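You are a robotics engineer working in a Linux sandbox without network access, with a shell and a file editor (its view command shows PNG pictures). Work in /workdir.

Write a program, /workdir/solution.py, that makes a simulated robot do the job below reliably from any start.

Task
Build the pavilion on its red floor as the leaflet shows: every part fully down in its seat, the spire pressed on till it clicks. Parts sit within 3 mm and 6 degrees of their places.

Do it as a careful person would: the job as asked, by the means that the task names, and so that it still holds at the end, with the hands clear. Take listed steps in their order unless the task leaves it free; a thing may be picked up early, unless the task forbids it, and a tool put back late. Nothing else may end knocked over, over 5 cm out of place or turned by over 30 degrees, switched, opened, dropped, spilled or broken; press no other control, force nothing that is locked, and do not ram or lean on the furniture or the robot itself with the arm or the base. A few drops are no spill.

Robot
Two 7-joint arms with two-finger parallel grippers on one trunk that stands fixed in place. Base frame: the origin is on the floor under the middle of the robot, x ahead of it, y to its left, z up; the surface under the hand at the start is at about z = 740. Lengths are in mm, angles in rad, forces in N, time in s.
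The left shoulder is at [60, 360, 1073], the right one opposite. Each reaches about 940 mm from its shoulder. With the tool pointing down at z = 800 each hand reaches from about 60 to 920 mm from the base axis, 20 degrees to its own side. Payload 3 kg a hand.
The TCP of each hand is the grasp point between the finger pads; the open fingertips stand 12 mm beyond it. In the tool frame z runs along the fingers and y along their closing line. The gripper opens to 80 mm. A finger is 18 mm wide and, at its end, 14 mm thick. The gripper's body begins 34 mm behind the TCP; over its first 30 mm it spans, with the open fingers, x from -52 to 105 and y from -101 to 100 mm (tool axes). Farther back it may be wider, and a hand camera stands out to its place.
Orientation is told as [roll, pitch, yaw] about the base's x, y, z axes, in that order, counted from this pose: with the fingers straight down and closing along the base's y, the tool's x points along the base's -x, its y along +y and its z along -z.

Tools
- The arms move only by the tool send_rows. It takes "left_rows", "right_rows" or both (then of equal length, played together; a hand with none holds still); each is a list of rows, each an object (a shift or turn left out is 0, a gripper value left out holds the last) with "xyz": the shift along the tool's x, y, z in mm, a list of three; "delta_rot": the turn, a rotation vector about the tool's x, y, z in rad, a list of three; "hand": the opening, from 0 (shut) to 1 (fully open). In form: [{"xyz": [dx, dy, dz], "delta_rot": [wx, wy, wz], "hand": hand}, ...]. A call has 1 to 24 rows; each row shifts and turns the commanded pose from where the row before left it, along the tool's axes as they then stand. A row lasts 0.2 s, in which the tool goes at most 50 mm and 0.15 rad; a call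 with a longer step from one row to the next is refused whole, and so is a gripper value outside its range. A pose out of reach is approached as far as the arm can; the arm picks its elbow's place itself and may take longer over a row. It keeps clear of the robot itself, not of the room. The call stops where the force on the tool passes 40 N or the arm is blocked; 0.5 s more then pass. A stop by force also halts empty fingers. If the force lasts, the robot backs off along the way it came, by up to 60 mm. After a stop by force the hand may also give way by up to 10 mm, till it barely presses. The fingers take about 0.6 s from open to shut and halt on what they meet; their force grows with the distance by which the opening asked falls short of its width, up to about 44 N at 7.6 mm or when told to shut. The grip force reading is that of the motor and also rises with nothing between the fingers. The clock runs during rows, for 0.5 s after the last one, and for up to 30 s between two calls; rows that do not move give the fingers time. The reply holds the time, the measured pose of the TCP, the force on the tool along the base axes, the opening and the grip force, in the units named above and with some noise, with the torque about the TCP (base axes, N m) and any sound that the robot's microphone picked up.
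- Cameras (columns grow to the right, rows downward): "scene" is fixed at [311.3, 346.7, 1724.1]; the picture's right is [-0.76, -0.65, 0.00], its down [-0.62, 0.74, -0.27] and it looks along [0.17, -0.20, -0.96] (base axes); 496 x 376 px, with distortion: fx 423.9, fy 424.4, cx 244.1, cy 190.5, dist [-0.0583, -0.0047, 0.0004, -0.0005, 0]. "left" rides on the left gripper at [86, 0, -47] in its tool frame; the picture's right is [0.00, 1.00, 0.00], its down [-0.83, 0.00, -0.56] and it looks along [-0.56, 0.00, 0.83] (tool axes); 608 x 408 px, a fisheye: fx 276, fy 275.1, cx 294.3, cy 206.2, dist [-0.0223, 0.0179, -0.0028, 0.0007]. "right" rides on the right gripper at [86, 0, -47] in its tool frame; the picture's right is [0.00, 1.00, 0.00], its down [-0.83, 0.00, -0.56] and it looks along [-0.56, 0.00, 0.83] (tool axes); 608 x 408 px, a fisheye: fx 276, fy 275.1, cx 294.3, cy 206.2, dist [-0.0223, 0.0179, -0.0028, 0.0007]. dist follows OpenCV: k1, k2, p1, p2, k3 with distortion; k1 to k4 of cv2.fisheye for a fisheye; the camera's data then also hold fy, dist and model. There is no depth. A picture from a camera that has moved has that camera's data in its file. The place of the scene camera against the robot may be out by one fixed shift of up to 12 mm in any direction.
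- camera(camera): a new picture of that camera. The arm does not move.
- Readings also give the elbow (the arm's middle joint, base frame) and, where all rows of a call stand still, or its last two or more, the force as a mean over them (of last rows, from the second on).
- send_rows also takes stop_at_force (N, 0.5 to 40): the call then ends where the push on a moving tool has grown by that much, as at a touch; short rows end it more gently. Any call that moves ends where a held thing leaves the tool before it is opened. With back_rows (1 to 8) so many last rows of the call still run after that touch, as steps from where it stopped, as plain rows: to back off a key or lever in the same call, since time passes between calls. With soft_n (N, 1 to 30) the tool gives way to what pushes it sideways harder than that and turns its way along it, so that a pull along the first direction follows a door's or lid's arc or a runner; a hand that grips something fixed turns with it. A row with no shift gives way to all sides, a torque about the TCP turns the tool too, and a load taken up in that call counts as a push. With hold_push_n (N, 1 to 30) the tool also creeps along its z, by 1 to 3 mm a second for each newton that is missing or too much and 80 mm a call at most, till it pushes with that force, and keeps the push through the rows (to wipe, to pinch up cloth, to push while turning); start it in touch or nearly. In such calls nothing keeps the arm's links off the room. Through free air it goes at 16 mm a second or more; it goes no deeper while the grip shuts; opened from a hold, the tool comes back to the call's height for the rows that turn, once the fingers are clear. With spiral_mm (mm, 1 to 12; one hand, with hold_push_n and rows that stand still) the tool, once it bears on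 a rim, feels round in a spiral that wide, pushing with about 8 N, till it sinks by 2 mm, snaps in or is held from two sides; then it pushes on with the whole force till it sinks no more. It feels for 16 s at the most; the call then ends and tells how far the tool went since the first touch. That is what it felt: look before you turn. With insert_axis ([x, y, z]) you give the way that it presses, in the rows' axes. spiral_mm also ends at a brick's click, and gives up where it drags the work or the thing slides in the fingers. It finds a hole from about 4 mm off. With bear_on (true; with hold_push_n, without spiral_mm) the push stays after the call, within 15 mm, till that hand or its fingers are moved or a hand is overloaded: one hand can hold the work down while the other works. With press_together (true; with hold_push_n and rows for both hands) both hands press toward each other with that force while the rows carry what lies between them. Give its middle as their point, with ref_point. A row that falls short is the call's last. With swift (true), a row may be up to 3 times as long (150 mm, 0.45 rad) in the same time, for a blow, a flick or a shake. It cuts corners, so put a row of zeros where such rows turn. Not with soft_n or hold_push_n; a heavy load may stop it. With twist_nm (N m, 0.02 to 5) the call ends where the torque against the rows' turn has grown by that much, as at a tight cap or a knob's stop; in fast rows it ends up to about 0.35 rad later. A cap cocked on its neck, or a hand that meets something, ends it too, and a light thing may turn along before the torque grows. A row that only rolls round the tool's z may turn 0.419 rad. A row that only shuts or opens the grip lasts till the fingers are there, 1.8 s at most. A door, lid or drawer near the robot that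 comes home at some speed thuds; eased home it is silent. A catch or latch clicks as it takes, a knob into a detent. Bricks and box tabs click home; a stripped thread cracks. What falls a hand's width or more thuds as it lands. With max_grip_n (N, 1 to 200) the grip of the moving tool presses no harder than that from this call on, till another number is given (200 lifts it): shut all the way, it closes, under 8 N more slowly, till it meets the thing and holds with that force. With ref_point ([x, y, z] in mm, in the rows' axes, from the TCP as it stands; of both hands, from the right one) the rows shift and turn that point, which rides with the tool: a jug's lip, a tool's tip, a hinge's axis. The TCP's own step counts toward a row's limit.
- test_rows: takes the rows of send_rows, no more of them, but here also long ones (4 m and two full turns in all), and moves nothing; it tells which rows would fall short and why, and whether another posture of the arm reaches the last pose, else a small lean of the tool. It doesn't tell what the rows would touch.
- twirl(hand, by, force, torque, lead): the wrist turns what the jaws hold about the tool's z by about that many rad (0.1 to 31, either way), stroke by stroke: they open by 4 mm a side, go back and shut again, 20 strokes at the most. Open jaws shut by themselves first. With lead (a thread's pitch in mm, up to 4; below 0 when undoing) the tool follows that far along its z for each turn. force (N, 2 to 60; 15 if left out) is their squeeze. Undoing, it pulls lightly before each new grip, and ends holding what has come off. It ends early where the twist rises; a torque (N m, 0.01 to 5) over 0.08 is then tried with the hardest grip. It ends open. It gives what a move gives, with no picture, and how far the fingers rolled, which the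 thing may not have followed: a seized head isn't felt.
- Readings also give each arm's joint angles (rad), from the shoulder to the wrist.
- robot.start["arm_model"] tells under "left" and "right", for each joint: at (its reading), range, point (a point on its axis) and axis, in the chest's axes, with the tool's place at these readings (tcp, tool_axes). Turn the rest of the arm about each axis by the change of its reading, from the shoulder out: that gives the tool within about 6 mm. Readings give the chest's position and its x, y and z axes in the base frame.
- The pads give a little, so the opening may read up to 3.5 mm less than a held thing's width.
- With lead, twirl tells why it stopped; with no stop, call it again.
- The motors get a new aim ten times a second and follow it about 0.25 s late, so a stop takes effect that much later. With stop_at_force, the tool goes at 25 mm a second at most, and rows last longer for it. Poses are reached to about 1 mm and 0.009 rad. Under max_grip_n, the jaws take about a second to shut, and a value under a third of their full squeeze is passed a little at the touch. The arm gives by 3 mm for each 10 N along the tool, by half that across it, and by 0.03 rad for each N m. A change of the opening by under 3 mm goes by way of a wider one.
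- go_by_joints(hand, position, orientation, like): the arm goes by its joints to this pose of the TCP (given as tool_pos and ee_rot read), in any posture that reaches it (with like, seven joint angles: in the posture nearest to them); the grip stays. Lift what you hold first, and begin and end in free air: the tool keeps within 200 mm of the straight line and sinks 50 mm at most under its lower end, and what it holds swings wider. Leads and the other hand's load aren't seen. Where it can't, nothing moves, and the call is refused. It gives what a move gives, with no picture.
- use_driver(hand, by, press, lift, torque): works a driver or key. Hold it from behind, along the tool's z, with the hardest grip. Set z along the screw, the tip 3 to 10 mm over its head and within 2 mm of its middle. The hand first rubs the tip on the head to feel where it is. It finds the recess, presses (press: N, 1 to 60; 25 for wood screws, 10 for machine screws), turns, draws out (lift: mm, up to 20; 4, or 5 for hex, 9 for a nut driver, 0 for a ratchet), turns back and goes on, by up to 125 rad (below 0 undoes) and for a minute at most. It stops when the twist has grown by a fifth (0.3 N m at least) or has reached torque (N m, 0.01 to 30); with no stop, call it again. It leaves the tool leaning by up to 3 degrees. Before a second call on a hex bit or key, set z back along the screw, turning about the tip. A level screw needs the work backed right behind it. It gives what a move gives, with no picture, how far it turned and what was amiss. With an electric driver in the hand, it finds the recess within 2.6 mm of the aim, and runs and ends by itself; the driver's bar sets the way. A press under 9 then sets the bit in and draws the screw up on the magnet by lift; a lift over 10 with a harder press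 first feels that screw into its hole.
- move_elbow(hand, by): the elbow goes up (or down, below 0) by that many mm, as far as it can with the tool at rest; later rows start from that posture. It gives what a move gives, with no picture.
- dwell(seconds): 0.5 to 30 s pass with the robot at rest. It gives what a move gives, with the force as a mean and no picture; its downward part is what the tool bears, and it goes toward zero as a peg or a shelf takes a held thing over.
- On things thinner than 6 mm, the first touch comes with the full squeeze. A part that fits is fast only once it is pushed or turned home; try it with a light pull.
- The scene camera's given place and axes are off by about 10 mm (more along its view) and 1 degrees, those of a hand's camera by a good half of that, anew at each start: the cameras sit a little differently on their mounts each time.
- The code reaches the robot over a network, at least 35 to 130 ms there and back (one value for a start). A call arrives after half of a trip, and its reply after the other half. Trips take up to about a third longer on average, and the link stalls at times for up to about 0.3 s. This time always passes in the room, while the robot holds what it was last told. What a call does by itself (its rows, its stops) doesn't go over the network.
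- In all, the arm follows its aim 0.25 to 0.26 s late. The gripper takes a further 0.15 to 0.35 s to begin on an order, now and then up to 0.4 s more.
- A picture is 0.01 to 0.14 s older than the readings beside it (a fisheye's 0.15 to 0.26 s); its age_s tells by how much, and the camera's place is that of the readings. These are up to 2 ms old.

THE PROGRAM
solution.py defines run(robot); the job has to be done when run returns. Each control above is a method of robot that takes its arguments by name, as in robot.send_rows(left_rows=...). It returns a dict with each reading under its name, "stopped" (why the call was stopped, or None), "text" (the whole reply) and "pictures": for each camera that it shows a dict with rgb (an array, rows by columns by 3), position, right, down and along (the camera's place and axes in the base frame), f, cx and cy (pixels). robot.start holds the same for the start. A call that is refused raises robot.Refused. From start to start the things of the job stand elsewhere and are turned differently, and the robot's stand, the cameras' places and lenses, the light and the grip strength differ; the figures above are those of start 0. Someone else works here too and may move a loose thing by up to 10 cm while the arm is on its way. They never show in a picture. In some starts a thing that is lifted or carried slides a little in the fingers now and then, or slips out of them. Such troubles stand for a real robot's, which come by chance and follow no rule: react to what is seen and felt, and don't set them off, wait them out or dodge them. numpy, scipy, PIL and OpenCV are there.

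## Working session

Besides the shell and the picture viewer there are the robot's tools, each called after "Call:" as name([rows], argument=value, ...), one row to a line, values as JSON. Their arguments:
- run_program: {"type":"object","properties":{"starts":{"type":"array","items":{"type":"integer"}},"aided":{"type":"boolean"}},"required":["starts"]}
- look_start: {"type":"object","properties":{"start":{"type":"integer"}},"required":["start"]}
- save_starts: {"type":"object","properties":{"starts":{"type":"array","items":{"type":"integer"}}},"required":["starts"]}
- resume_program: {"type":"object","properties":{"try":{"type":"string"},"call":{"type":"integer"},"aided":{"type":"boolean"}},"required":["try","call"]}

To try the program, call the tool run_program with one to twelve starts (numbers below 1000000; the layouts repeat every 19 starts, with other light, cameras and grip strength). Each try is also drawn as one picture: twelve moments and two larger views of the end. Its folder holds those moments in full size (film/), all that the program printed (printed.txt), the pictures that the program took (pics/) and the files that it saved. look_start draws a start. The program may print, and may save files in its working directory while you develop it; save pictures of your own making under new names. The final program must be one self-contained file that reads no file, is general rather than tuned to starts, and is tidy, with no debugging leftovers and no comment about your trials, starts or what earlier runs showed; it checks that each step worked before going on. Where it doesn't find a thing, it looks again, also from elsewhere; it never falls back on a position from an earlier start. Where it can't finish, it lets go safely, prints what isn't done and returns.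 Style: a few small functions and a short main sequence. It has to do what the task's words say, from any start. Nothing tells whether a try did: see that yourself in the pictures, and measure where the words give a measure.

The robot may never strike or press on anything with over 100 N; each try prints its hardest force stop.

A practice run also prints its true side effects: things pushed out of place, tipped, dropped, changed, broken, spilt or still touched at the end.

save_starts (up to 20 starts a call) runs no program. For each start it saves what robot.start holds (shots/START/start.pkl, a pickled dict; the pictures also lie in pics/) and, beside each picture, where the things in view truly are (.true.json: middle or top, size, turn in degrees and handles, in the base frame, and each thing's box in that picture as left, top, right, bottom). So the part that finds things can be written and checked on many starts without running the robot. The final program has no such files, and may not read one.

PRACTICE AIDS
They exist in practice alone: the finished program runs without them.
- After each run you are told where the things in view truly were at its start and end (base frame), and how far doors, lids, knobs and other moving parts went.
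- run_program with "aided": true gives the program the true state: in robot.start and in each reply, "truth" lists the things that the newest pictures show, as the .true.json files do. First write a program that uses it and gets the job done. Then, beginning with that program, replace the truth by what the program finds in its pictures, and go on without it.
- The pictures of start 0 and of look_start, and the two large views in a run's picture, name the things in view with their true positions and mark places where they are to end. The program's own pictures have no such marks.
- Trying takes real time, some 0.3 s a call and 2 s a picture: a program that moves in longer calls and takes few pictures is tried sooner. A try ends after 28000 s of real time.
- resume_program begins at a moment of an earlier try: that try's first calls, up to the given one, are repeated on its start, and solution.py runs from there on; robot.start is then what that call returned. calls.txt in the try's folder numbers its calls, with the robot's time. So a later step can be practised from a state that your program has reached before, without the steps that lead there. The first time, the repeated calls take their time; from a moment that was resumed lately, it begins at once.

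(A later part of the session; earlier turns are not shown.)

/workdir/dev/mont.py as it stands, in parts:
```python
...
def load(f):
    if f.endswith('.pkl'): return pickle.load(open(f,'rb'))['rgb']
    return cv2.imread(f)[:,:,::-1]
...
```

Call:
run_program(starts=[9,10,11,12,13,15,16,17,18], aided=true)

```text
start 9: the program ran to its end; ended at 52 s after 45 calls; force stops 0; side effects: none; picture: runs/013_start9/film.png
truly, at the start (base frame, mm): pavilion floor middle [657.0, 228.0, 754.0], turned 147.0 degrees; foam pillar middle [710.0, 492.0, 811.0], turned -97.0 degrees; foam pillar middle [700.0, 420.0, 811.0], turned -97.0 degrees; foam pillar middle [819.0, 478.0, 811.0], turned -97.0 degrees; foam pillar middle [810.0, 406.0, 811.0], turned -97.0 degrees; foam railing middle [625.0, 503.0, 776.0], turned -97.0 degrees; foam railing middle [616.0, 431.0, 776.0], turned -97.0 degrees; flower urn middle [820.0, 270.0, 776.0], turned 36.0 degrees; pavilion roof middle [723.0, 18.0, 763.0], turned -83.0 degrees; onion dome middle [563.0, 20.0, 770.0], turned 102.0 degrees; spire middle [495.0, -97.0, 758.0], turned -168.0 degrees; foam ladybird middle [607.0, -235.0, 749.0], turned -90.0 degrees; large petal ring middle [752.0, -240.0, 745.0], turned -82.0 degrees; leaf pair middle [522.0, -250.0, 746.0], turned -96.0 degrees; drying block middle [705.0, 456.0, 751.0], turned -97.0 degrees; seed disc middle [607.0, -325.0, 746.0], turned -90.0 degrees
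truly, at the end (base frame, mm): pavilion floor middle [657.0, 228.0, 754.0], turned 147.0 degrees; foam pillar middle [710.0, 492.0, 811.0], turned -97.0 degrees; foam pillar middle [700.0, 420.0, 811.0], turned -97.0 degrees; foam pillar middle [819.0, 478.0, 811.0], turned -97.0 degrees; foam pillar middle [810.0, 406.0, 811.0], turned -97.0 degrees; foam railing middle [625.0, 503.0, 776.0], turned -97.0 degrees; foam railing middle [616.0, 431.0, 776.0], turned -97.0 degrees; flower urn middle [820.0, 270.0, 776.0], turned 36.0 degrees; pavilion roof middle [723.0, 18.0, 763.0], turned -83.0 degrees; onion dome middle [563.0, 20.0, 770.0], turned 102.0 degrees; spire middle [495.0, -97.0, 758.0], turned -168.0 degrees; leaf pair middle [522.0, -250.0, 746.0], turned -96.0 degrees; foam ladybird middle [607.0, -235.0, 749.0], turned -90.0 degrees; seed disc middle [607.0, -325.0, 746.0], turned -90.0 degrees; large petal ring middle [752.0, -240.0, 745.0], turned -82.0 degrees; clock stalk middle [605.0, -450.0, 787.0], turned -90.0 degrees
None go [ 300 -480 1100] err [0.6 1.5 5.6] F [ 0.1 -0.4 -0.2] M [0.02, 0.01, -0.03] w 80.0 t 5.1

start 10: the program ran to its end; ended at 55 s after 45 calls; force stops 0; side effects: none; picture: runs/013_start10/film.png
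truly, at the start (base frame, mm): pavilion floor middle [605.0, 190.0, 754.0], turned -72.0 degrees; foam pillar middle [607.0, 454.0, 811.0], turned -80.0 degrees; foam pillar middle [619.0, 383.0, 811.0], turned -80.0 degrees; foam pillar middle [716.0, 473.0, 811.0], turned -80.0 degrees; foam pillar middle [728.0, 402.0, 811.0], turned -80.0 degrees; foam railing middle [524.0, 440.0, 776.0], turned -80.0 degrees; foam railing middle [536.0, 369.0, 776.0], turned -80.0 degrees; flower urn middle [433.0, 57.0, 776.0], turned 99.0 degrees; pavilion roof middle [576.0, -77.0, 763.0], turned -23.0 degrees; onion dome middle [432.0, 263.0, 770.0], turned -4.0 degrees; spire middle [707.0, 57.0, 758.0], turned -15.0 degrees; drying block middle [613.0, 419.0, 751.0], turned -80.0 degrees; leaflet middle [876.0, 151.0, 873.0], turned -91.0 degrees; large petal ring middle [652.0, -290.0, 745.0], turned -82.0 degrees; foam ladybird middle [507.0, -285.0, 749.0], turned -90.0 degrees
truly, at the end (base frame, mm): pavilion floor middle [605.0, 190.0, 754.0], turned -72.0 degrees; foam pillar middle [607.0, 454.0, 811.0], turned -80.0 degrees; foam pillar middle [619.0, 383.0, 811.0], turned -80.0 degrees; foam pillar middle [716.0, 473.0, 811.0], turned -80.0 degrees; foam pillar middle [728.0, 402.0, 811.0], turned -80.0 degrees; foam railing middle [524.0, 440.0, 776.0], turned -80.0 degrees; foam railing middle [536.0, 369.0, 776.0], turned -80.0 degrees; flower urn middle [433.0, 57.0, 776.0], turned 99.0 degrees; pavilion roof middle [576.0, -77.0, 763.0], turned -23.0 degrees; onion dome middle [432.0, 263.0, 770.0], turned -4.0 degrees; spire middle [707.0, 57.0, 758.0], turned -15.0 degrees; leaflet middle [876.0, 151.0, 873.0], turned -91.0 degrees; drying block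 middle [613.0, 419.0, 751.0], turned -80.0 degrees; large petal ring middle [652.0, -290.0, 745.0], turned -82.0 degrees; leaf pair middle [422.0, -300.0, 746.0], turned -96.0 degrees; clock stalk middle [505.0, -500.0, 787.0], turned -90.0 degrees

start 11: the program ran to its end; ended at 56 s after 45 calls; force stops 0; side effects: none; picture: runs/013_start11/film.png
truly, at the start (base frame, mm): pavilion floor middle [454.0, 179.0, 754.0], turned 177.0 degrees; foam pillar middle [464.0, 402.0, 811.0], turned -83.0 degrees; foam pillar middle [473.0, 330.0, 811.0], turned -83.0 degrees; foam pillar middle [574.0, 415.0, 811.0], turned -83.0 degrees; foam pillar middle [582.0, 344.0, 811.0], turned -83.0 degrees; foam railing middle [380.0, 392.0, 776.0], turned -83.0 degrees; foam railing middle [389.0, 320.0, 776.0], turned -83.0 degrees; flower urn middle [364.0, -175.0, 776.0], turned 146.0 degrees; pavilion roof middle [552.0, -43.0, 763.0], turned 28.0 degrees; onion dome middle [624.0, 142.0, 770.0], turned 96.0 degrees; spire middle [341.0, -54.0, 758.0], turned 153.0 degrees; drying block middle [469.0, 366.0, 751.0], turned -83.0 degrees; foam ladybird middle [457.0, -285.0, 749.0], turned -90.0 degrees; large petal ring middle [602.0, -290.0, 745.0], turned -82.0 degrees; leaf pair middle [372.0, -300.0, 746.0], turned -96.0 degrees
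truly, at the end (base frame, mm): pavilion floor middle [454.0, 179.0, 754.0], turned 177.0 degrees; foam pillar middle [464.0, 402.0, 811.0], turned -83.0 degrees; foam pillar middle [473.0, 330.0, 811.0], turned -83.0 degrees; foam pillar middle [574.0, 415.0, 811.0], turned -83.0 degrees; foam pillar middle [582.0, 344.0, 811.0], turned -83.0 degrees; foam railing middle [380.0, 392.0, 776.0], turned -83.0 degrees; foam railing middle [389.0, 320.0, 776.0], turned -83.0 degrees; flower urn middle [364.0, -175.0, 776.0], turned 146.0 degrees; pavilion roof middle [552.0, -43.0, 763.0], turned 28.0 degrees; onion dome middle [624.0, 142.0, 770.0], turned 96.0 degrees; spire middle [341.0, -54.0, 758.0], turned 153.0 degrees; leaf pair middle [372.0, -300.0, 746.0], turned -96.0 degrees; foam ladybird middle [457.0, -285.0, 749.0], turned -90.0 degrees; clock stalk middle [455.0, -500.0, 787.0], turned -90.0 degrees; seed disc middle [457.0, -375.0, 746.0], turned -90.0 degrees; large petal ring middle [602.0, -290.0, 745.0], turned -82.0 degrees

start 12: the program ran to its end; ended at 56 s after 45 calls; force stops 0; side effects: none; picture: runs/013_start12/film.png
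truly, at the start (base frame, mm): pavilion floor middle [571.0, 147.0, 754.0], turned -99.0 degrees; foam pillar middle [505.0, 407.0, 811.0], turned -109.0 degrees; foam pillar middle [482.0, 339.0, 811.0], turned -109.0 degrees; foam pillar middle [609.0, 372.0, 811.0], turned -109.0 degrees; foam pillar middle [587.0, 304.0, 811.0], turned -109.0 degrees; foam railing middle [425.0, 434.0, 776.0], turned -109.0 degrees; foam railing middle [402.0, 366.0, 776.0], turned -109.0 degrees; flower urn middle [462.0, -30.0, 776.0], turned 120.0 degrees; pavilion roof middle [698.0, -72.0, 763.0], turned 152.0 degrees; onion dome middle [391.0, 75.0, 770.0], turned 53.0 degrees; spire middle [422.0, 182.0, 758.0], turned -43.0 degrees; drying block middle [494.0, 373.0, 751.0], turned -109.0 degrees; leaflet middle [821.0, 283.0, 873.0], turned -97.0 degrees
truly, at the end (base frame, mm): pavilion floor middle [571.0, 147.0, 754.0], turned -99.0 degrees; foam pillar middle [505.0, 407.0, 811.0], turned -109.0 degrees; foam pillar middle [482.0, 339.0, 811.0], turned -109.0 degrees; foam pillar middle [609.0, 372.0, 811.0], turned -109.0 degrees; foam pillar middle [587.0, 304.0, 811.0], turned -109.0 degrees; foam railing middle [425.0, 434.0, 776.0], turned -109.0 degrees; foam railing middle [402.0, 366.0, 776.0], turned -109.0 degrees; flower urn middle [462.0, -30.0, 776.0], turned 120.0 degrees; pavilion roof middle [698.0, -72.0, 763.0], turned 152.0 degrees; onion dome middle [391.0, 75.0, 770.0], turned 53.0 degrees; spire middle [422.0, 182.0, 758.0], turned -43.0 degrees; drying block middle [494.0, 373.0, 751.0], turned -109.0 degrees; clock stalk middle [455.0, -500.0, 787.0], turned -90.0 degrees; seed disc middle [457.0, -375.0, 746.0], turned -90.0 degrees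; leaf pair middle [372.0, -300.0, 746.0], turned -96.0 degrees; foam ladybird middle [457.0, -285.0, 749.0], turned -90.0 degrees

start 13: the program ran to its end; ended at 58 s after 45 calls; force stops 0; side effects: none; picture: runs/013_start13/film.png
truly, at the start (base frame, mm): pavilion floor middle [556.0, 235.0, 754.0], turned -72.0 degrees; foam pillar middle [570.0, 464.0, 811.0], turned -91.0 degrees; foam pillar middle [568.0, 392.0, 811.0], turned -91.0 degrees; foam pillar middle [680.0, 462.0, 811.0], turned -91.0 degrees; foam pillar middle [678.0, 390.0, 811.0], turned -91.0 degrees; foam railing middle [485.0, 466.0, 776.0], turned -91.0 degrees; foam railing middle [483.0, 394.0, 776.0], turned -91.0 degrees; flower urn middle [346.0, 51.0, 776.0], turned 168.0 degrees; pavilion roof middle [483.0, -61.0, 763.0], turned -82.0 degrees; onion dome middle [391.0, 162.0, 770.0], turned -32.0 degrees; spire middle [617.0, -34.0, 758.0], turned 156.0 degrees; drying block middle [569.0, 428.0, 751.0], turned -91.0 degrees; large petal ring middle [602.0, -290.0, 745.0], turned -82.0 degrees; foam ladybird middle [457.0, -285.0, 749.0], turned -90.0 degrees; leaflet middle [875.0, 235.0, 873.0], turned -91.0 degrees; leaf pair middle [372.0, -300.0, 746.0], turned -96.0 degrees
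truly, at the end (base frame, mm): pavilion floor middle [556.0, 235.0, 754.0], turned -72.0 degrees; foam pillar middle [570.0, 464.0, 811.0], turned -91.0 degrees; foam pillar middle [568.0, 392.0, 811.0], turned -91.0 degrees; foam pillar middle [680.0, 462.0, 811.0], turned -91.0 degrees; foam pillar middle [678.0, 390.0, 811.0], turned -91.0 degrees; foam railing middle [485.0, 466.0, 776.0], turned -91.0 degrees; foam railing middle [483.0, 394.0, 776.0], turned -91.0 degrees; flower urn middle [346.0, 51.0, 776.0], turned 168.0 degrees; pavilion roof middle [483.0, -61.0, 763.0], turned -82.0 degrees; onion dome middle [391.0, 162.0, 770.0], turned -32.0 degrees; spire middle [617.0, -34.0, 758.0], turned 156.0 degrees; large petal ring middle [602.0, -290.0, 745.0], turned -82.0 degrees; foam ladybird middle [457.0, -285.0, 749.0], turned -90.0 degrees; leaf pair middle [372.0, -300.0, 746.0], turned -96.0 degrees; clock stalk middle [455.0, -500.0, 787.0], turned -90.0 degrees; seed disc middle [457.0, -375.0, 746.0], turned -90.0 degrees

start 15: the program ran to its end; ended at 58 s after 45 calls; force stops 0; side effects: none; picture: runs/013_start15/film.png
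truly, at the start (base frame, mm): pavilion floor middle [718.0, 249.0, 754.0], turned -26.0 degrees; foam pillar middle [617.0, 511.0, 811.0], turned -90.0 degrees; foam pillar middle [617.0, 439.0, 811.0], turned -90.0 degrees; foam pillar middle [727.0, 512.0, 811.0], turned -90.0 degrees; foam pillar middle [727.0, 440.0, 811.0], turned -90.0 degrees; foam railing middle [532.0, 510.0, 776.0], turned -90.0 degrees; foam railing middle [532.0, 438.0, 776.0], turned -90.0 degrees; flower urn middle [540.0, 227.0, 776.0], turned 11.0 degrees; pavilion roof middle [672.0, -34.0, 763.0], turned 30.0 degrees; onion dome middle [547.0, 141.0, 770.0], turned -99.0 degrees; spire middle [469.0, 246.0, 758.0], turned -91.0 degrees; drying block middle [617.0, 475.0, 751.0], turned -90.0 degrees; foam ladybird middle [557.0, -235.0, 749.0], turned -90.0 degrees; leaf pair middle [472.0, -250.0, 746.0], turned -96.0 degrees; large petal ring middle [702.0, -240.0, 745.0], turned -82.0 degrees; seed disc middle [557.0, -325.0, 746.0], turned -90.0 degrees
truly, at the end (base frame, mm): pavilion floor middle [718.0, 249.0, 754.0], turned -26.0 degrees; foam pillar middle [617.0, 511.0, 811.0], turned -90.0 degrees; foam pillar middle [617.0, 439.0, 811.0], turned -90.0 degrees; foam pillar middle [727.0, 512.0, 811.0], turned -90.0 degrees; foam pillar middle [727.0, 440.0, 811.0], turned -90.0 degrees; foam railing middle [532.0, 510.0, 776.0], turned -90.0 degrees; foam railing middle [532.0, 438.0, 776.0], turned -90.0 degrees; flower urn middle [540.0, 227.0, 776.0], turned 11.0 degrees; pavilion roof middle [672.0, -34.0, 763.0], turned 30.0 degrees; onion dome middle [547.0, 141.0, 770.0], turned -99.0 degrees; spire middle [469.0, 246.0, 758.0], turned -91.0 degrees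; drying block middle [617.0, 475.0, 751.0], turned -90.0 degrees; clock stalk middle [555.0, -450.0, 787.0], turned -90.0 degrees
None go [ 300 -480 1100] err [4.1 0.6 3.6] F [ 0.7  0.7 -1.2] M [-0.02, 0.02, 0.01] w 80.1 t 5.1

start 16: the program ran to its end; ended at 62 s after 45 calls; force stops 0; side effects: none; picture: runs/013_start16/film.png
truly, at the start (base frame, mm): pavilion floor middle [722.0, 188.0, 754.0], turned 22.0 degrees; foam pillar middle [635.0, 450.0, 811.0], turned -83.0 degrees; foam pillar middle [644.0, 379.0, 811.0], turned -83.0 degrees; foam pillar middle [744.0, 463.0, 811.0], turned -83.0 degrees; foam pillar middle [753.0, 392.0, 811.0], turned -83.0 degrees; foam railing middle [551.0, 440.0, 776.0], turned -83.0 degrees; foam railing middle [559.0, 369.0, 776.0], turned -83.0 degrees; flower urn middle [508.0, -173.0, 776.0], turned 143.0 degrees; pavilion roof middle [675.0, -41.0, 763.0], turned 116.0 degrees; onion dome middle [517.0, 240.0, 770.0], turned 173.0 degrees; spire middle [508.0, -77.0, 758.0], turned -51.0 degrees; drying block middle [639.0, 414.0, 751.0], turned -83.0 degrees; foam ladybird middle [557.0, -285.0, 749.0], turned -90.0 degrees; leaf pair middle [472.0, -300.0, 746.0], turned -96.0 degrees; large petal ring middle [702.0, -290.0, 745.0], turned -82.0 degrees; seed disc middle [557.0, -375.0, 746.0], turned -90.0 degrees
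truly, at the end (base frame, mm): pavilion floor middle [722.0, 188.0, 754.0], turned 22.0 degrees; foam pillar middle [635.0, 450.0, 811.0], turned -83.0 degrees; foam pillar middle [644.0, 379.0, 811.0], turned -83.0 degrees; foam pillar middle [744.0, 463.0, 811.0], turned -83.0 degrees; foam pillar middle [753.0, 392.0, 811.0], turned -83.0 degrees; foam railing middle [551.0, 440.0, 776.0], turned -83.0 degrees; foam railing middle [559.0, 369.0, 776.0], turned -83.0 degrees; flower urn middle [508.0, -173.0, 776.0], turned 143.0 degrees; pavilion roof middle [675.0, -41.0, 763.0], turned 116.0 degrees; onion dome middle [517.0, 240.0, 770.0], turned 173.0 degrees; spire middle [508.0, -77.0, 758.0], turned -51.0 degrees; leaf pair middle [472.0, -300.0, 746.0], turned -96.0 degrees; foam ladybird middle [557.0, -285.0, 749.0], turned -90.0 degrees; seed disc middle [557.0, -375.0, 746.0], turned -90.0 degrees; large petal ring middle [702.0, -290.0, 745.0], turned -82.0 degrees; clock stalk middle [555.0, -500.0, 787.0], turned -90.0 degrees

start 17: the program ran to its end; ended at 57 s after 45 calls; force stops 0; side effects: none; picture: runs/013_start17/film.png
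truly, at the start (base frame, mm): pavilion floor middle [672.0, 248.0, 754.0], turned -158.0 degrees; foam pillar middle [679.0, 487.0, 811.0], turned -82.0 degrees; foam pillar middle [690.0, 415.0, 811.0], turned -82.0 degrees; foam pillar middle [788.0, 503.0, 811.0], turned -82.0 degrees; foam pillar middle [799.0, 432.0, 811.0], turned -82.0 degrees; foam railing middle [595.0, 474.0, 776.0], turned -82.0 degrees; foam railing middle [606.0, 403.0, 776.0], turned -82.0 degrees; flower urn middle [524.0, 18.0, 776.0], turned 176.0 degrees; pavilion roof middle [798.0, -38.0, 763.0], turned -164.0 degrees; onion dome middle [501.0, 228.0, 770.0], turned -157.0 degrees; spire middle [673.0, -26.0, 758.0], turned 117.0 degrees; foam ladybird middle [607.0, -235.0, 749.0], turned -90.0 degrees; leaf pair middle [522.0, -250.0, 746.0], turned -96.0 degrees; drying block middle [685.0, 451.0, 751.0], turned -82.0 degrees; large petal ring middle [752.0, -240.0, 745.0], turned -82.0 degrees; seed disc middle [607.0, -325.0, 746.0], turned -90.0 degrees
truly, at the end (base frame, mm): pavilion floor middle [672.0, 248.0, 754.0], turned -158.0 degrees; foam pillar middle [679.0, 487.0, 811.0], turned -82.0 degrees; foam pillar middle [690.0, 415.0, 811.0], turned -82.0 degrees; foam pillar middle [788.0, 503.0, 811.0], turned -82.0 degrees; foam pillar middle [799.0, 432.0, 811.0], turned -82.0 degrees; foam railing middle [595.0, 474.0, 776.0], turned -82.0 degrees; foam railing middle [606.0, 403.0, 776.0], turned -82.0 degrees; flower urn middle [524.0, 18.0, 776.0], turned 176.0 degrees; pavilion roof middle [798.0, -38.0, 763.0], turned -164.0 degrees; onion dome middle [501.0, 228.0, 770.0], turned -157.0 degrees; spire middle [673.0, -26.0, 758.0], turned 117.0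 degrees; foam ladybird middle [607.0, -235.0, 749.0], turned -90.0 degrees; leaf pair middle [522.0, -250.0, 746.0], turned -96.0 degrees; large petal ring middle [752.0, -240.0, 745.0], turned -82.0 degrees; seed disc middle [607.0, -325.0, 746.0], turned -90.0 degrees

start 18: the program ran to its end; ended at 54 s after 45 calls; force stops 0; side effects: none; picture: runs/013_start18/film.png
truly, at the start (base frame, mm): pavilion floor middle [513.0, 171.0, 754.0], turned 79.0 degrees; foam pillar middle [489.0, 410.0, 811.0], turned -84.0 degrees; foam pillar middle [496.0, 339.0, 811.0], turned -84.0 degrees; foam pillar middle [598.0, 422.0, 811.0], turned -84.0 degrees; foam pillar middle [605.0, 351.0, 811.0], turned -84.0 degrees; foam railing middle [404.0, 402.0, 776.0], turned -84.0 degrees; foam railing middle [412.0, 330.0, 776.0], turned -84.0 degrees; flower urn middle [356.0, -148.0, 776.0], turned 82.0 degrees; pavilion roof middle [665.0, -84.0, 763.0], turned 80.0 degrees; onion dome middle [451.0, -68.0, 770.0], turned -166.0 degrees; spire middle [421.0, 47.0, 758.0], turned 123.0 degrees; drying block middle [492.0, 375.0, 751.0], turned -84.0 degrees; foam ladybird middle [457.0, -285.0, 749.0], turned -90.0 degrees; leaf pair middle [372.0, -300.0, 746.0], turned -96.0 degrees; large petal ring middle [602.0, -290.0, 745.0], turned -82.0 degrees
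truly, at the end (base frame, mm): pavilion floor middle [513.0, 171.0, 754.0], turned 79.0 degrees; foam pillar middle [489.0, 410.0, 811.0], turned -84.0 degrees; foam pillar middle [496.0, 339.0, 811.0], turned -84.0 degrees; foam pillar middle [598.0, 422.0, 811.0], turned -84.0 degrees; foam pillar middle [605.0, 351.0, 811.0], turned -84.0 degrees; foam railing middle [404.0, 402.0, 776.0], turned -84.0 degrees; foam railing middle [412.0, 330.0, 776.0], turned -84.0 degrees; flower urn middle [356.0, -148.0, 776.0], turned 82.0 degrees; pavilion roof middle [665.0, -84.0, 763.0], turned 80.0 degrees; onion dome middle [451.0, -68.0, 770.0], turned -166.0 degrees; spire middle [421.0, 47.0, 758.0], turned 123.0 degrees; drying block middle [492.0, 375.0, 751.0], turned -84.0 degrees; clock stalk middle [455.0, -500.0, 787.0], turned -90.0 degrees; foam ladybird middle [457.0, -285.0, 749.0], turned -90.0 degrees; seed disc middle [457.0, -375.0, 746.0], turned -90.0 degrees; leaf pair middle [372.0, -300.0, 746.0], turned -96.0 degrees
```

```bash
cd /workdir; ls; ls dev runs; cat dev/base.py; cat dev/kin.py
```

```text
dev
pics
runs
shots
solution.py
start0
truth.txt
dev:
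base.py
e1.py
e2.py
e3.py
e4.py
e5.py
e6.py
e7.py
geo.py
kin.py
mont.py
t1.py
t2.py
t3.py

runs:
002_start11
003_start0
004_start0
005_start0
006_start0
007_start0
008_start0
009_start0
010_start0
011_start14
012_start0
012_start1
012_start2
012_start3
012_start4
012_start5
012_start6
012_start7
012_start8
013_start10
013_start11
013_start12
013_start13
013_start15
013_start16
013_start17
013_start18
013_start9
import numpy as np, cv2, pickle
from scipy.spatial.transform import Rotation as Rot
np.set_printoptions(precision=2, suppress=True, linewidth=170)
R0 = np.diag([-1., 1., -1.])
CAM = np.array([86., 0, -47.])
AL = np.array([-.563, 0, .826])
def ori(roll=0., pitch=0., yaw=0.):
    return Rot.from_euler('xyz', [roll, pitch, yaw]).as_matrix() @ R0
class Arm:
    def __init__(s, robot, side):
        s.robot, s.side, s.r = robot, side, robot.start
        s.cp, s.cR = s.p, s.R
    @property
    def p(s): return np.array(s.r[s.side + '_tool_pos'], float)
    @property
    def R(s): return ori(*s.r[s.side + '_ee_rot'])
    @property
    def F(s): return np.array(s.r[s.side + '_contact_force'], float)
    @property
    def w(s): return s.r[s.side + '_gripper_width']
    def rows(s, p, R=None, step=45., hand=None):
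        p0, Ra = s.cp, s.cR
        R = Ra if R is None else R
        w = Rot.from_matrix(Ra.T @ R).as_rotvec()
        d = np.array(p) - p0
        n = int(max(1, np.ceil(np.linalg.norm(d) / step), np.ceil(np.linalg.norm(w) / .14)))
        out = []
        for i in range(n):
            Ri = Ra @ Rot.from_rotvec(w * i / n).as_matrix()
            row = dict(xyz=(Ri.T @ d / n).tolist(), delta_rot=(w / n).tolist())
            if hand is not None: row['hand'] = hand
            out.append(row)
        s.cp, s.cR = np.array(p, float), R
        return out
    def send(s, rows, **kw):
        for i in range(0, len(rows), 24):
            s.r = s.robot.send_rows(**{s.side + '_rows': rows[i:i + 24]}, **kw)
            extra = [l for l in s.r['text'].split('\n') if not l.startswith(('left', 'right', 'chest', 'time_s', 'stops so', 'stopped in'))]
            if extra: print('   TEXT', extra)
            if s.r['stopped']:
                s.cp, s.cR = s.p, s.R
                print('   STOP', s.r['stopped'][:75]); break
        if 'hold_push_n' in kw: s.cp, s.cR = s.p, s.R
        return s.r
    def go(s, p, R=None, step=45., hand=None, say=None, **kw):
        s.send(s.rows(p, R, step, hand), **kw)
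        if not s.r['stopped'] and np.linalg.norm(s.F) < 2.5:
            s.cp = s.cp + .5 * (s.p - s.cp)
            s.cR = Rot.from_rotvec(.4 * Rot.from_matrix(s.R @ s.cR.T).as_rotvec()).as_matrix() @ s.cR
        if say or np.linalg.norm(s.p - p) > 4:
            print(say, 'go', np.round(p, 1), 'err', np.round(s.p - p, 1), 'F', s.F, 'M', s.r[s.side + '_moment'], 'w', s.w, 't', s.r['time_s'])
        return s.r
    def grip(s, v, **kw):
        s.send([dict(hand=v)], **kw)
        print('grip', round(v, 2), s.w, s.r[s.side + '_finger_force'], s.F, s.p)
    def look(s, name=None, cam=None):
        cam = cam or s.side
        r = s.robot.camera(camera=cam)
        pic = r['pictures'][cam]
        pic['tcp'], pic['R'], pic['truth'], pic['w'] = s.p, s.R, r.get('truth'), s.w
        if name:
            pickle.dump(pic, open(name + '.pkl', 'wb'))
        return pic
    def cam_at(s, c, R, **kw):
        return s.go(np.array(c) - R @ CAM, R, **kw)
def aim(A, tgt, d, R, name=None):
    A.cam_at(np.array(tgt) - d * (R @ AL), R); A.send([{}])
    if name: return A.look(name)
from scipy.optimize import least_squares
class Kin:
    def __init__(s, start, side):
        m = start['arm_model'][side]
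        s.at, s.range = np.array(m['at']), np.array(m['range'])
        s.pt = np.array(m['point']) + start['chest position']
        s.ax = np.array(m['axis']); s.ax /= np.linalg.norm(s.ax, axis=1)[:, None]
        s.tcp = np.array(m['tcp']) + start['chest position']; s.R = np.array(m['tool_axes']).T
    def fk(s, q):
        Rs = Rot.from_rotvec(s.ax * (q - s.at)[:, None]).as_matrix()
        R, t, pts = np.eye(3), np.zeros(3), []
        for Ri, p in zip(Rs, s.pt):
            pts.append(R @ p + t)
            R, t = R @ Ri, R @ (p - Ri @ p) + t
        return R @ s.tcp + t, R @ s.R, pts
    def ik(s, p, R, lean=.15):
        az = np.arctan2(*(p - s.pt[0])[1::-1])
        yaw = np.arctan2(-R[0, 1], R[1, 1])
        lo, hi = s.range.T + [[.05], [-.05]]
        lo[3] = .6
        q7 = (yaw - az + .8 + np.pi) % (2 * np.pi) - .8 - np.pi
        q0 = np.clip([-az, .3, 0, 1.9, 0, 1., q7], lo + .01, hi - .01)
        def res(q):
            t, Q, pts = s.fk(q)
            n = np.cross([0, 0, 1], pts[4] - pts[0]); n /= np.linalg.norm(n)
            e = pts[3] - pts[0]; u = (pts[4] - pts[0]) / np.linalg.norm(pts[4] - pts[0]); e = e - u * (e @ u)
            return np.r_[t - p, 200 * Rot.from_matrix(Q @ R.T).as_rotvec(), 3 * (e @ n / np.linalg.norm(e) + lean)]
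        r = least_squares(res, q0, bounds=(lo, hi), max_nfev=40)
        return r.x, np.linalg.norm(r.fun[:6])
def joints(A, K, p, R):
    p = np.array(p, float)
    q, e = K.ik(p, R)
    if e > 1: print('unreachable', p, e); return False
    A.r = A.robot.go_by_joints(hand=A.side, position=p.tolist(), orientation=Rot.from_matrix(R @ R0).as_euler('xyz').tolist(), like=q.tolist())
    A.cp, A.cR = p, R
    if A.r['stopped']: print('J', p, 'err', A.p - p, 'dq', np.array(A.r['left_joint angles']) - q, 'elbow', A.r['left_elbow'], A.r['stopped'], A.r['time_s'])
    return True
```

```bash
cd /workdir; cat dev/geo.py; cat dev/mont.py; cat dev/e7.py; cat dev/t2.py
```

```text
import numpy as np, cv2, pickle
from scipy.spatial.transform import Rotation as Rot
np.set_printoptions(precision=3,suppress=True,linewidth=170)
def load(f): return pickle.load(open(f,'rb'))
def campose(p, cal=np.zeros(6)):
    A=np.array([p['right'],p['down'],p['along']],float).T
    u,_,v=np.linalg.svd(A); A=u@v
    return np.array(p['position'])+A@cal[:3], A@Rot.from_rotvec(cal[3:6]).as_matrix()
def project(p, X, cal=np.zeros(6)):
    c,A=campose(p,cal)
    q=(X-c)@A
    r=np.hypot(q[...,0],q[...,1])+1e-9
    th=np.arctan2(r,q[...,2]); k=p['dist']; t2=th*th
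    d=th*(1+t2*(k[0]+t2*(k[1]+t2*(k[2]+t2*k[3]))))
    f,fy,cx,cy=p['f'],p['fy'],p['cx'],p['cy']
    if len(cal)>6:
        f=f*(1+cal[6]); fy=fy*(1+cal[6]); cx=cx+cal[7]; cy=cy+cal[8]
    if len(cal)>9:
        d=d+cal[9]*th**3; fy=fy*(1+cal[10])
    return np.stack([f*d*q[...,0]/r+cx, fy*d*q[...,1]/r+cy],-1)
def rect(p, origin, ex, ey, half, s, cal=np.zeros(6)):
    hx,hy=(half,half) if np.isscalar(half) else half
    gx=np.arange(-hx,hx+1e-6,1/s); gy=np.arange(-hy,hy+1e-6,1/s)
    X=np.array(origin)+gx[None,:,None]*np.array(ex)+(-gy)[:,None,None]*np.array(ey)
    uv=project(p,X,cal).astype(np.float32)
    return cv2.remap(p['rgb'],uv[...,0],uv[...,1],cv2.INTER_CUBIC)
def grid(im, half, s, step=10):
    hx,hy=(half,half) if np.isscalar(half) else half
    im=im.copy(); ov=im.copy()
    for v in range(-int(hx//step)*step,int(hx)+1,step):
        x=int(round((v+hx)*s)); cv2.line(ov,(x,0),(x,im.shape[0]),(0,255,255) if v==0 else (255,255,255),1)
        cv2.putText(im,str(v),(x+2,10),0,.35,(0,255,0)); cv2.putText(ov,str(v),(x+2,10),0,.35,(0,255,0))
    for v in range(-int(hy//step)*step,int(hy)+1,step):
        y=int(round((hy-v)*s)); cv2.line(ov,(0,y),(im.shape[1],y),(0,255,255) if v==0 else (255,255,255),1)
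        cv2.putText(im,str(v),(2,y-2),0,.35,(0,255,0)); cv2.putText(ov,str(v),(2,y-2),0,.35,(0,255,0))
    return cv2.addWeighted(im,.75,ov,.25,0)
import sys, pickle, numpy as np, cv2
def load(f):
    if f.endswith('.pkl'): return pickle.load(open(f,'rb'))['rgb']
    return cv2.imread(f)[:,:,::-1]
def mont(ims, cols, out, scale=1):
    h=max(i.shape[0] for i in ims); w=max(i.shape[1] for i in ims)
    rows=(len(ims)+cols-1)//cols
    W=np.zeros((rows*h,cols*w,3),np.uint8)
    for k,i in enumerate(ims):
        W[(k//cols)*h:(k//cols)*h+i.shape[0],(k%cols)*w:(k%cols)*w+i.shape[1]]=i
    if scale!=1: W=cv2.resize(W,None,fx=scale,fy=scale,interpolation=cv2.INTER_CUBIC if scale>1 else cv2.INTER_AREA)
    cv2.imwrite(out,W[:,:,::-1])
if __name__=='__main__':
    out,cols,scale,rot=sys.argv[1],int(sys.argv[2]),float(sys.argv[3]),int(sys.argv[4])
    ims=[load(f) for f in sys.argv[5:]]
    if rot: ims=[i[::-1,::-1] for i in ims]
    mont(ims,cols,out,scale)
def run(robot):
    L = Arm(robot, 'left'); Rr = Arm(robot, 'right'); K = Kin(robot.start, 'left')
    Rr.go([Rr.p[0], Rr.p[1], 1100]); Rr.go([300, -480, 1100])
    L.go([L.p[0], min(L.p[1], 350), 1080])
    T = {}
    def look(name):
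        L.send([{}])
        for t in L.look(name)['truth']: T[t['name']] = t
    for k, (p, pitch, yaw) in enumerate([([480, 300, 1080], .2, 0), ([480, 100, 1080], .2, 0), ([480, -100, 1080], .2, 0), ([560, 330, 1050], .1, 1.2)]):
        joints(L, K, p, ori(0, pitch, yaw)); look('S%d' % k)
    f = np.array(T['pavilion floor']['centre']) + [0, 0, 14]
    for k, (yaw, pitch, d) in enumerate([(1.3, 0, 250), (0, 0, 240), (-1.57, 0, 250), (-.5, .35, 240)]):
        R = ori(0, pitch, yaw)
        joints(L, K, f + d * -(R @ AL) - R @ CAM, R); look('C%d' % k)
    b = np.array(T['drying block']['centre']) + [0, 0, 50]
    for k, (yaw, pitch, d) in enumerate([(1.3, 0, 270), (.5, 0.1, 270)]):
        R = ori(0, pitch, yaw)
        p = b + d * -(R @ AL) - R @ CAM; p[1] = min(p[1], b[1] - 40)
        joints(L, K, p, R); look('B%d' % k)
    for n in ['pavilion roof', 'flower urn', 'onion dome', 'spire']:
        if n not in T: continue
        f = np.array(T[n]['centre']); az = np.arctan2(f[1] - 360, f[0] - 60)
        R = ori(0, 0, az * .5)
        if joints(L, K, f + 250 * -(R @ AL) - R @ CAM, R): look(n.split()[-1])
    pickle.dump(T, open('T.pkl', 'wb'))
import sys; sys.path.insert(0,'dev')
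from geo import *; from mont import mont
from scipy.optimize import least_squares
from scipy.ndimage import map_coordinates, gaussian_filter1d
def box(cx,cy,hx,hy,nx,ny):
    P=[];N=[]
    for s in (-1,1):
        for t in np.linspace(-1,1,nx): P.append([cx+t*(hx-2.5),cy+s*hy]);N.append([0,s])
        for t in np.linspace(-1,1,ny): P.append([cx+s*hx,cy+t*(hy-2.5)]);N.append([s,0])
    return P,N
def floor(d):
    pitch,sock,sw,sl,rad,sp=d
    P=[];N=[]
    for a in(-1,1):
        for b in(-1,1):
            p,n=box(a*pitch,b*pitch,sock/2,sock/2,6,6);P+=p;N+=n
        p,n=box(a*sp,0,sw/2,sl/2,3,14);P+=p;N+=n
    for t in np.arange(36)*np.pi/18:
        P.append([rad*np.cos(t),rad*np.sin(t)]);N.append([np.cos(t),np.sin(t)])
    return np.array(P),np.array(N,float)
def place(P,q,z=None):
    c,s=np.cos(q[3]),np.sin(q[3])
    return np.c_[P@np.array([[c,s],[-s,c]])+q[:2],np.full(len(P),q[2])]
def run(names, ncal=6, usetcp=False, D='runs/005_start0/'):
    V=[load(D+n+'.pkl') for n in names]
    if usetcp:
        for v in V:
            v['position']=v['tcp']+v['R']@[86,0,-47]
    d0=np.array([55,18,12,44,16.5,55.]); q0=np.array([445,219,768,np.radians(-13)])
    x=np.r_[q0,d0,np.zeros(ncal)]
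    x[10:13]=[0,0,0]
    for it,rng in enumerate([14,10,8,5,3,3,3]):
        obs=[]
        for v in V:
            P,N=floor(x[4:10]); T=np.c_[-N[:,1],N[:,0]]
            u=project(v,place(P,x[:4]),x[10:]); t=project(v,place(P+.1*T,x[:4]),x[10:])-u; o=project(v,place(P+.1*N,x[:4]),x[10:])-u
            n=np.c_[-t[:,1],t[:,0]]; n/=np.linalg.norm(n,axis=1)[:,None]; n*=np.sign((n*o).sum(1))[:,None]
            s=np.arange(-rng-2,rng+2.01,.25)
            g=u[:,None]+n[:,None]*s[None,:,None]
            im=v['rgb'][...,0].astype(float)
            pr=map_coordinates(im,[g[...,1],g[...,0]],order=1)
            gr=gaussian_filter1d(pr,3,axis=1,order=1)*4
            k=gr[:,8:-8].argmax(1)+8; i=np.arange(len(k))
            a,b,c=gr[i,k-1],gr[i,k],gr[i,k+1]
            off=s[k]+.25*np.clip(.5*(a-c)/np.minimum(a-2*b+c,-1e-9),-1,1)
            ok=b>6
            obs.append((ok,u+n*off[:,None],n))
        def res(y,split=False):
            P,N=floor(y[4:10] if it>3 else d0); X=place(P,y[:4])
            r=[(((project(v,X,y[10:])-t)*n).sum(1))[ok] for v,(ok,t,n) in zip(V,obs)]
            if split: return r
            return np.concatenate(r+[1e-3*(y-x)]+([(y[16:]-x[16:])*1e3] if it<4 else []))
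        x=least_squares(res,x,loss='soft_l1' if it<3 else 'cauchy',f_scale=.5,x_scale='jac').x
    r=res(x,True)
    print('pose',x[:3],np.degrees(x[3]),'dims',x[4:10],'cal',x[10:13],np.degrees(x[13:16]),x[16:]*1)
    print('  mad',np.array([np.median(np.abs(a)) for a in r]))
    # per-view shift of the floor
    out=[]
    for v,(ok,t,n) in zip(V,obs):
        P,N=floor(x[4:10])
        f=lambda q:(((project(v,place(P,q),x[10:])-t)*n).sum(1))[ok]
        q=least_squares(lambda e:f(x[:4]+[e[0],e[1],0,e[2]]),np.zeros(3),loss='cauchy',f_scale=.5).x
        out.append([q[0],q[1],np.degrees(q[2])])
    print(np.array(out).T)
    return x
if __name__=='__main__':
    Ln=['L%02d'%i for i in range(12)]; Rn=['R%02d'%i for i in range(7)]
    run(Ln); run(Ln,usetcp=True); run(Ln,9); run(Ln,11); run(Rn); run(Rn,usetcp=True); run(Rn,9)
```

View /workdir/start0/pics/000_scene.png

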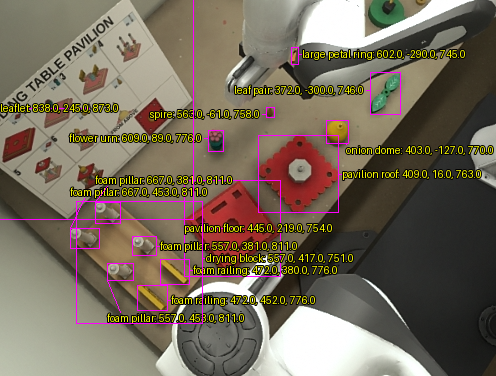

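```bash
cd /workdir; mkdir -p /tmp/v; python3 dev/mont.py /tmp/v/a.png 3 1 1 runs/012_start0/{S0,S1,S2,S3,C0,C1,C2,C3,B0}.pkl; python3 -c "
import pickle
T=pickle.load(open('runs/012_start0/T.pkl','rb'))
for k,v in T.items(): print(k,v)
"; ls runs/012_start0
```

```text
pavilion floor {'name': 'pavilion floor', 'centre': [445.0, 219.0, 754.0], 'size': [160.0, 160.0, 28.0], 'yaw': -13.0, 'tilt': 0, 'foot_top_z': [740.0, 768.0]}
foam pillar {'name': 'foam pillar', 'centre': [667.0, 381.0, 811.0], 'size': [24.0, 24.0, 126.0], 'yaw': -90.0, 'tilt': 0, 'foot_top_z': [748.0, 874.0]}
foam railing {'name': 'foam railing', 'centre': [472.0, 380.0, 776.0], 'size': [10.0, 70.0, 55.0], 'yaw': -90.0, 'tilt': 0, 'foot_top_z': [748.0, 803.0]}
flower urn {'name': 'flower urn', 'centre': [609.0, 89.0, 776.0], 'size': [37.0, 35.0, 72.0], 'yaw': 125.0, 'tilt': 0, 'foot_top_z': [740.0, 812.0]}
pavilion roof {'name': 'pavilion roof', 'centre': [409.0, 16.0, 763.0], 'size': [147.0, 147.0, 46.0], 'yaw': -98.0, 'tilt': 0, 'foot_top_z': [740.0, 786.0]}
onion dome {'name': 'onion dome', 'centre': [403.0, -127.0, 770.0], 'size': [55.0, 52.0, 60.0], 'yaw': -92.0, 'tilt': 0, 'foot_top_z': [740.0, 800.0]}
spire {'name': 'spire', 'centre': [563.0, -61.0, 758.0], 'size': [17.0, 17.0, 36.0], 'yaw': -49.0, 'tilt': 0, 'foot_top_z': [740.0, 776.0]}
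drying block {'name': 'drying block', 'centre': [557.0, 417.0, 751.0], 'size': [130.0, 270.0, 22.0], 'yaw': -90.0, 'tilt': 0, 'foot_top_z': [740.0, 762.0]}
clock stalk {'name': 'clock stalk', 'centre': [455.0, -500.0, 787.0], 'size': [91.0, 205.0, 95.0], 'yaw': -90.0, 'tilt': 0, 'foot_top_z': [740.0, 835.0]}
seed disc {'name': 'seed disc', 'centre': [457.0, -375.0, 746.0], 'size': [56.0, 56.0, 12.0], 'yaw': -90.0, 'tilt': 0, 'foot_top_z': [740.0, 752.0]}
leaf pair {'name': 'leaf pair', 'centre': [372.0, -300.0, 746.0], 'size': [136.0, 43.0, 12.0], 'yaw': -96.0, 'tilt': 0, 'foot_top_z': [740.0, 752.0]}
foam ladybird {'name': 'foam ladybird', 'centre': [457.0, -285.0, 749.0], 'size': [23.0, 23.0, 18.0], 'yaw': -90.0, 'tilt': 0, 'foot_top_z': [740.0, 758.0]}
large petal ring {'name': 'large petal ring', 'centre': [602.0, -290.0, 745.0], 'size': [158.0, 158.0, 11.0], 'yaw': -82.0, 'tilt': 0, 'foot_top_z': [740.0, 751.0]}
leaflet {'name': 'leaflet', 'centre': [838.0, 245.0, 873.0], 'size': [420.0, 193.0, 265.0], 'yaw': -93.0, 'tilt': 0, 'foot_top_z': [740.0, 1005.0]}
B0.pkl
B1.pkl
C0.pkl
C1.pkl
C2.pkl
C3.pkl
S0.pkl
S1.pkl
S2.pkl
S3.pkl
T.pkl
calls.txt
dome.pkl
film
film.png
pics
printed.txt
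roof.pkl
solution.py
spire.pkl
urn.pkl
```

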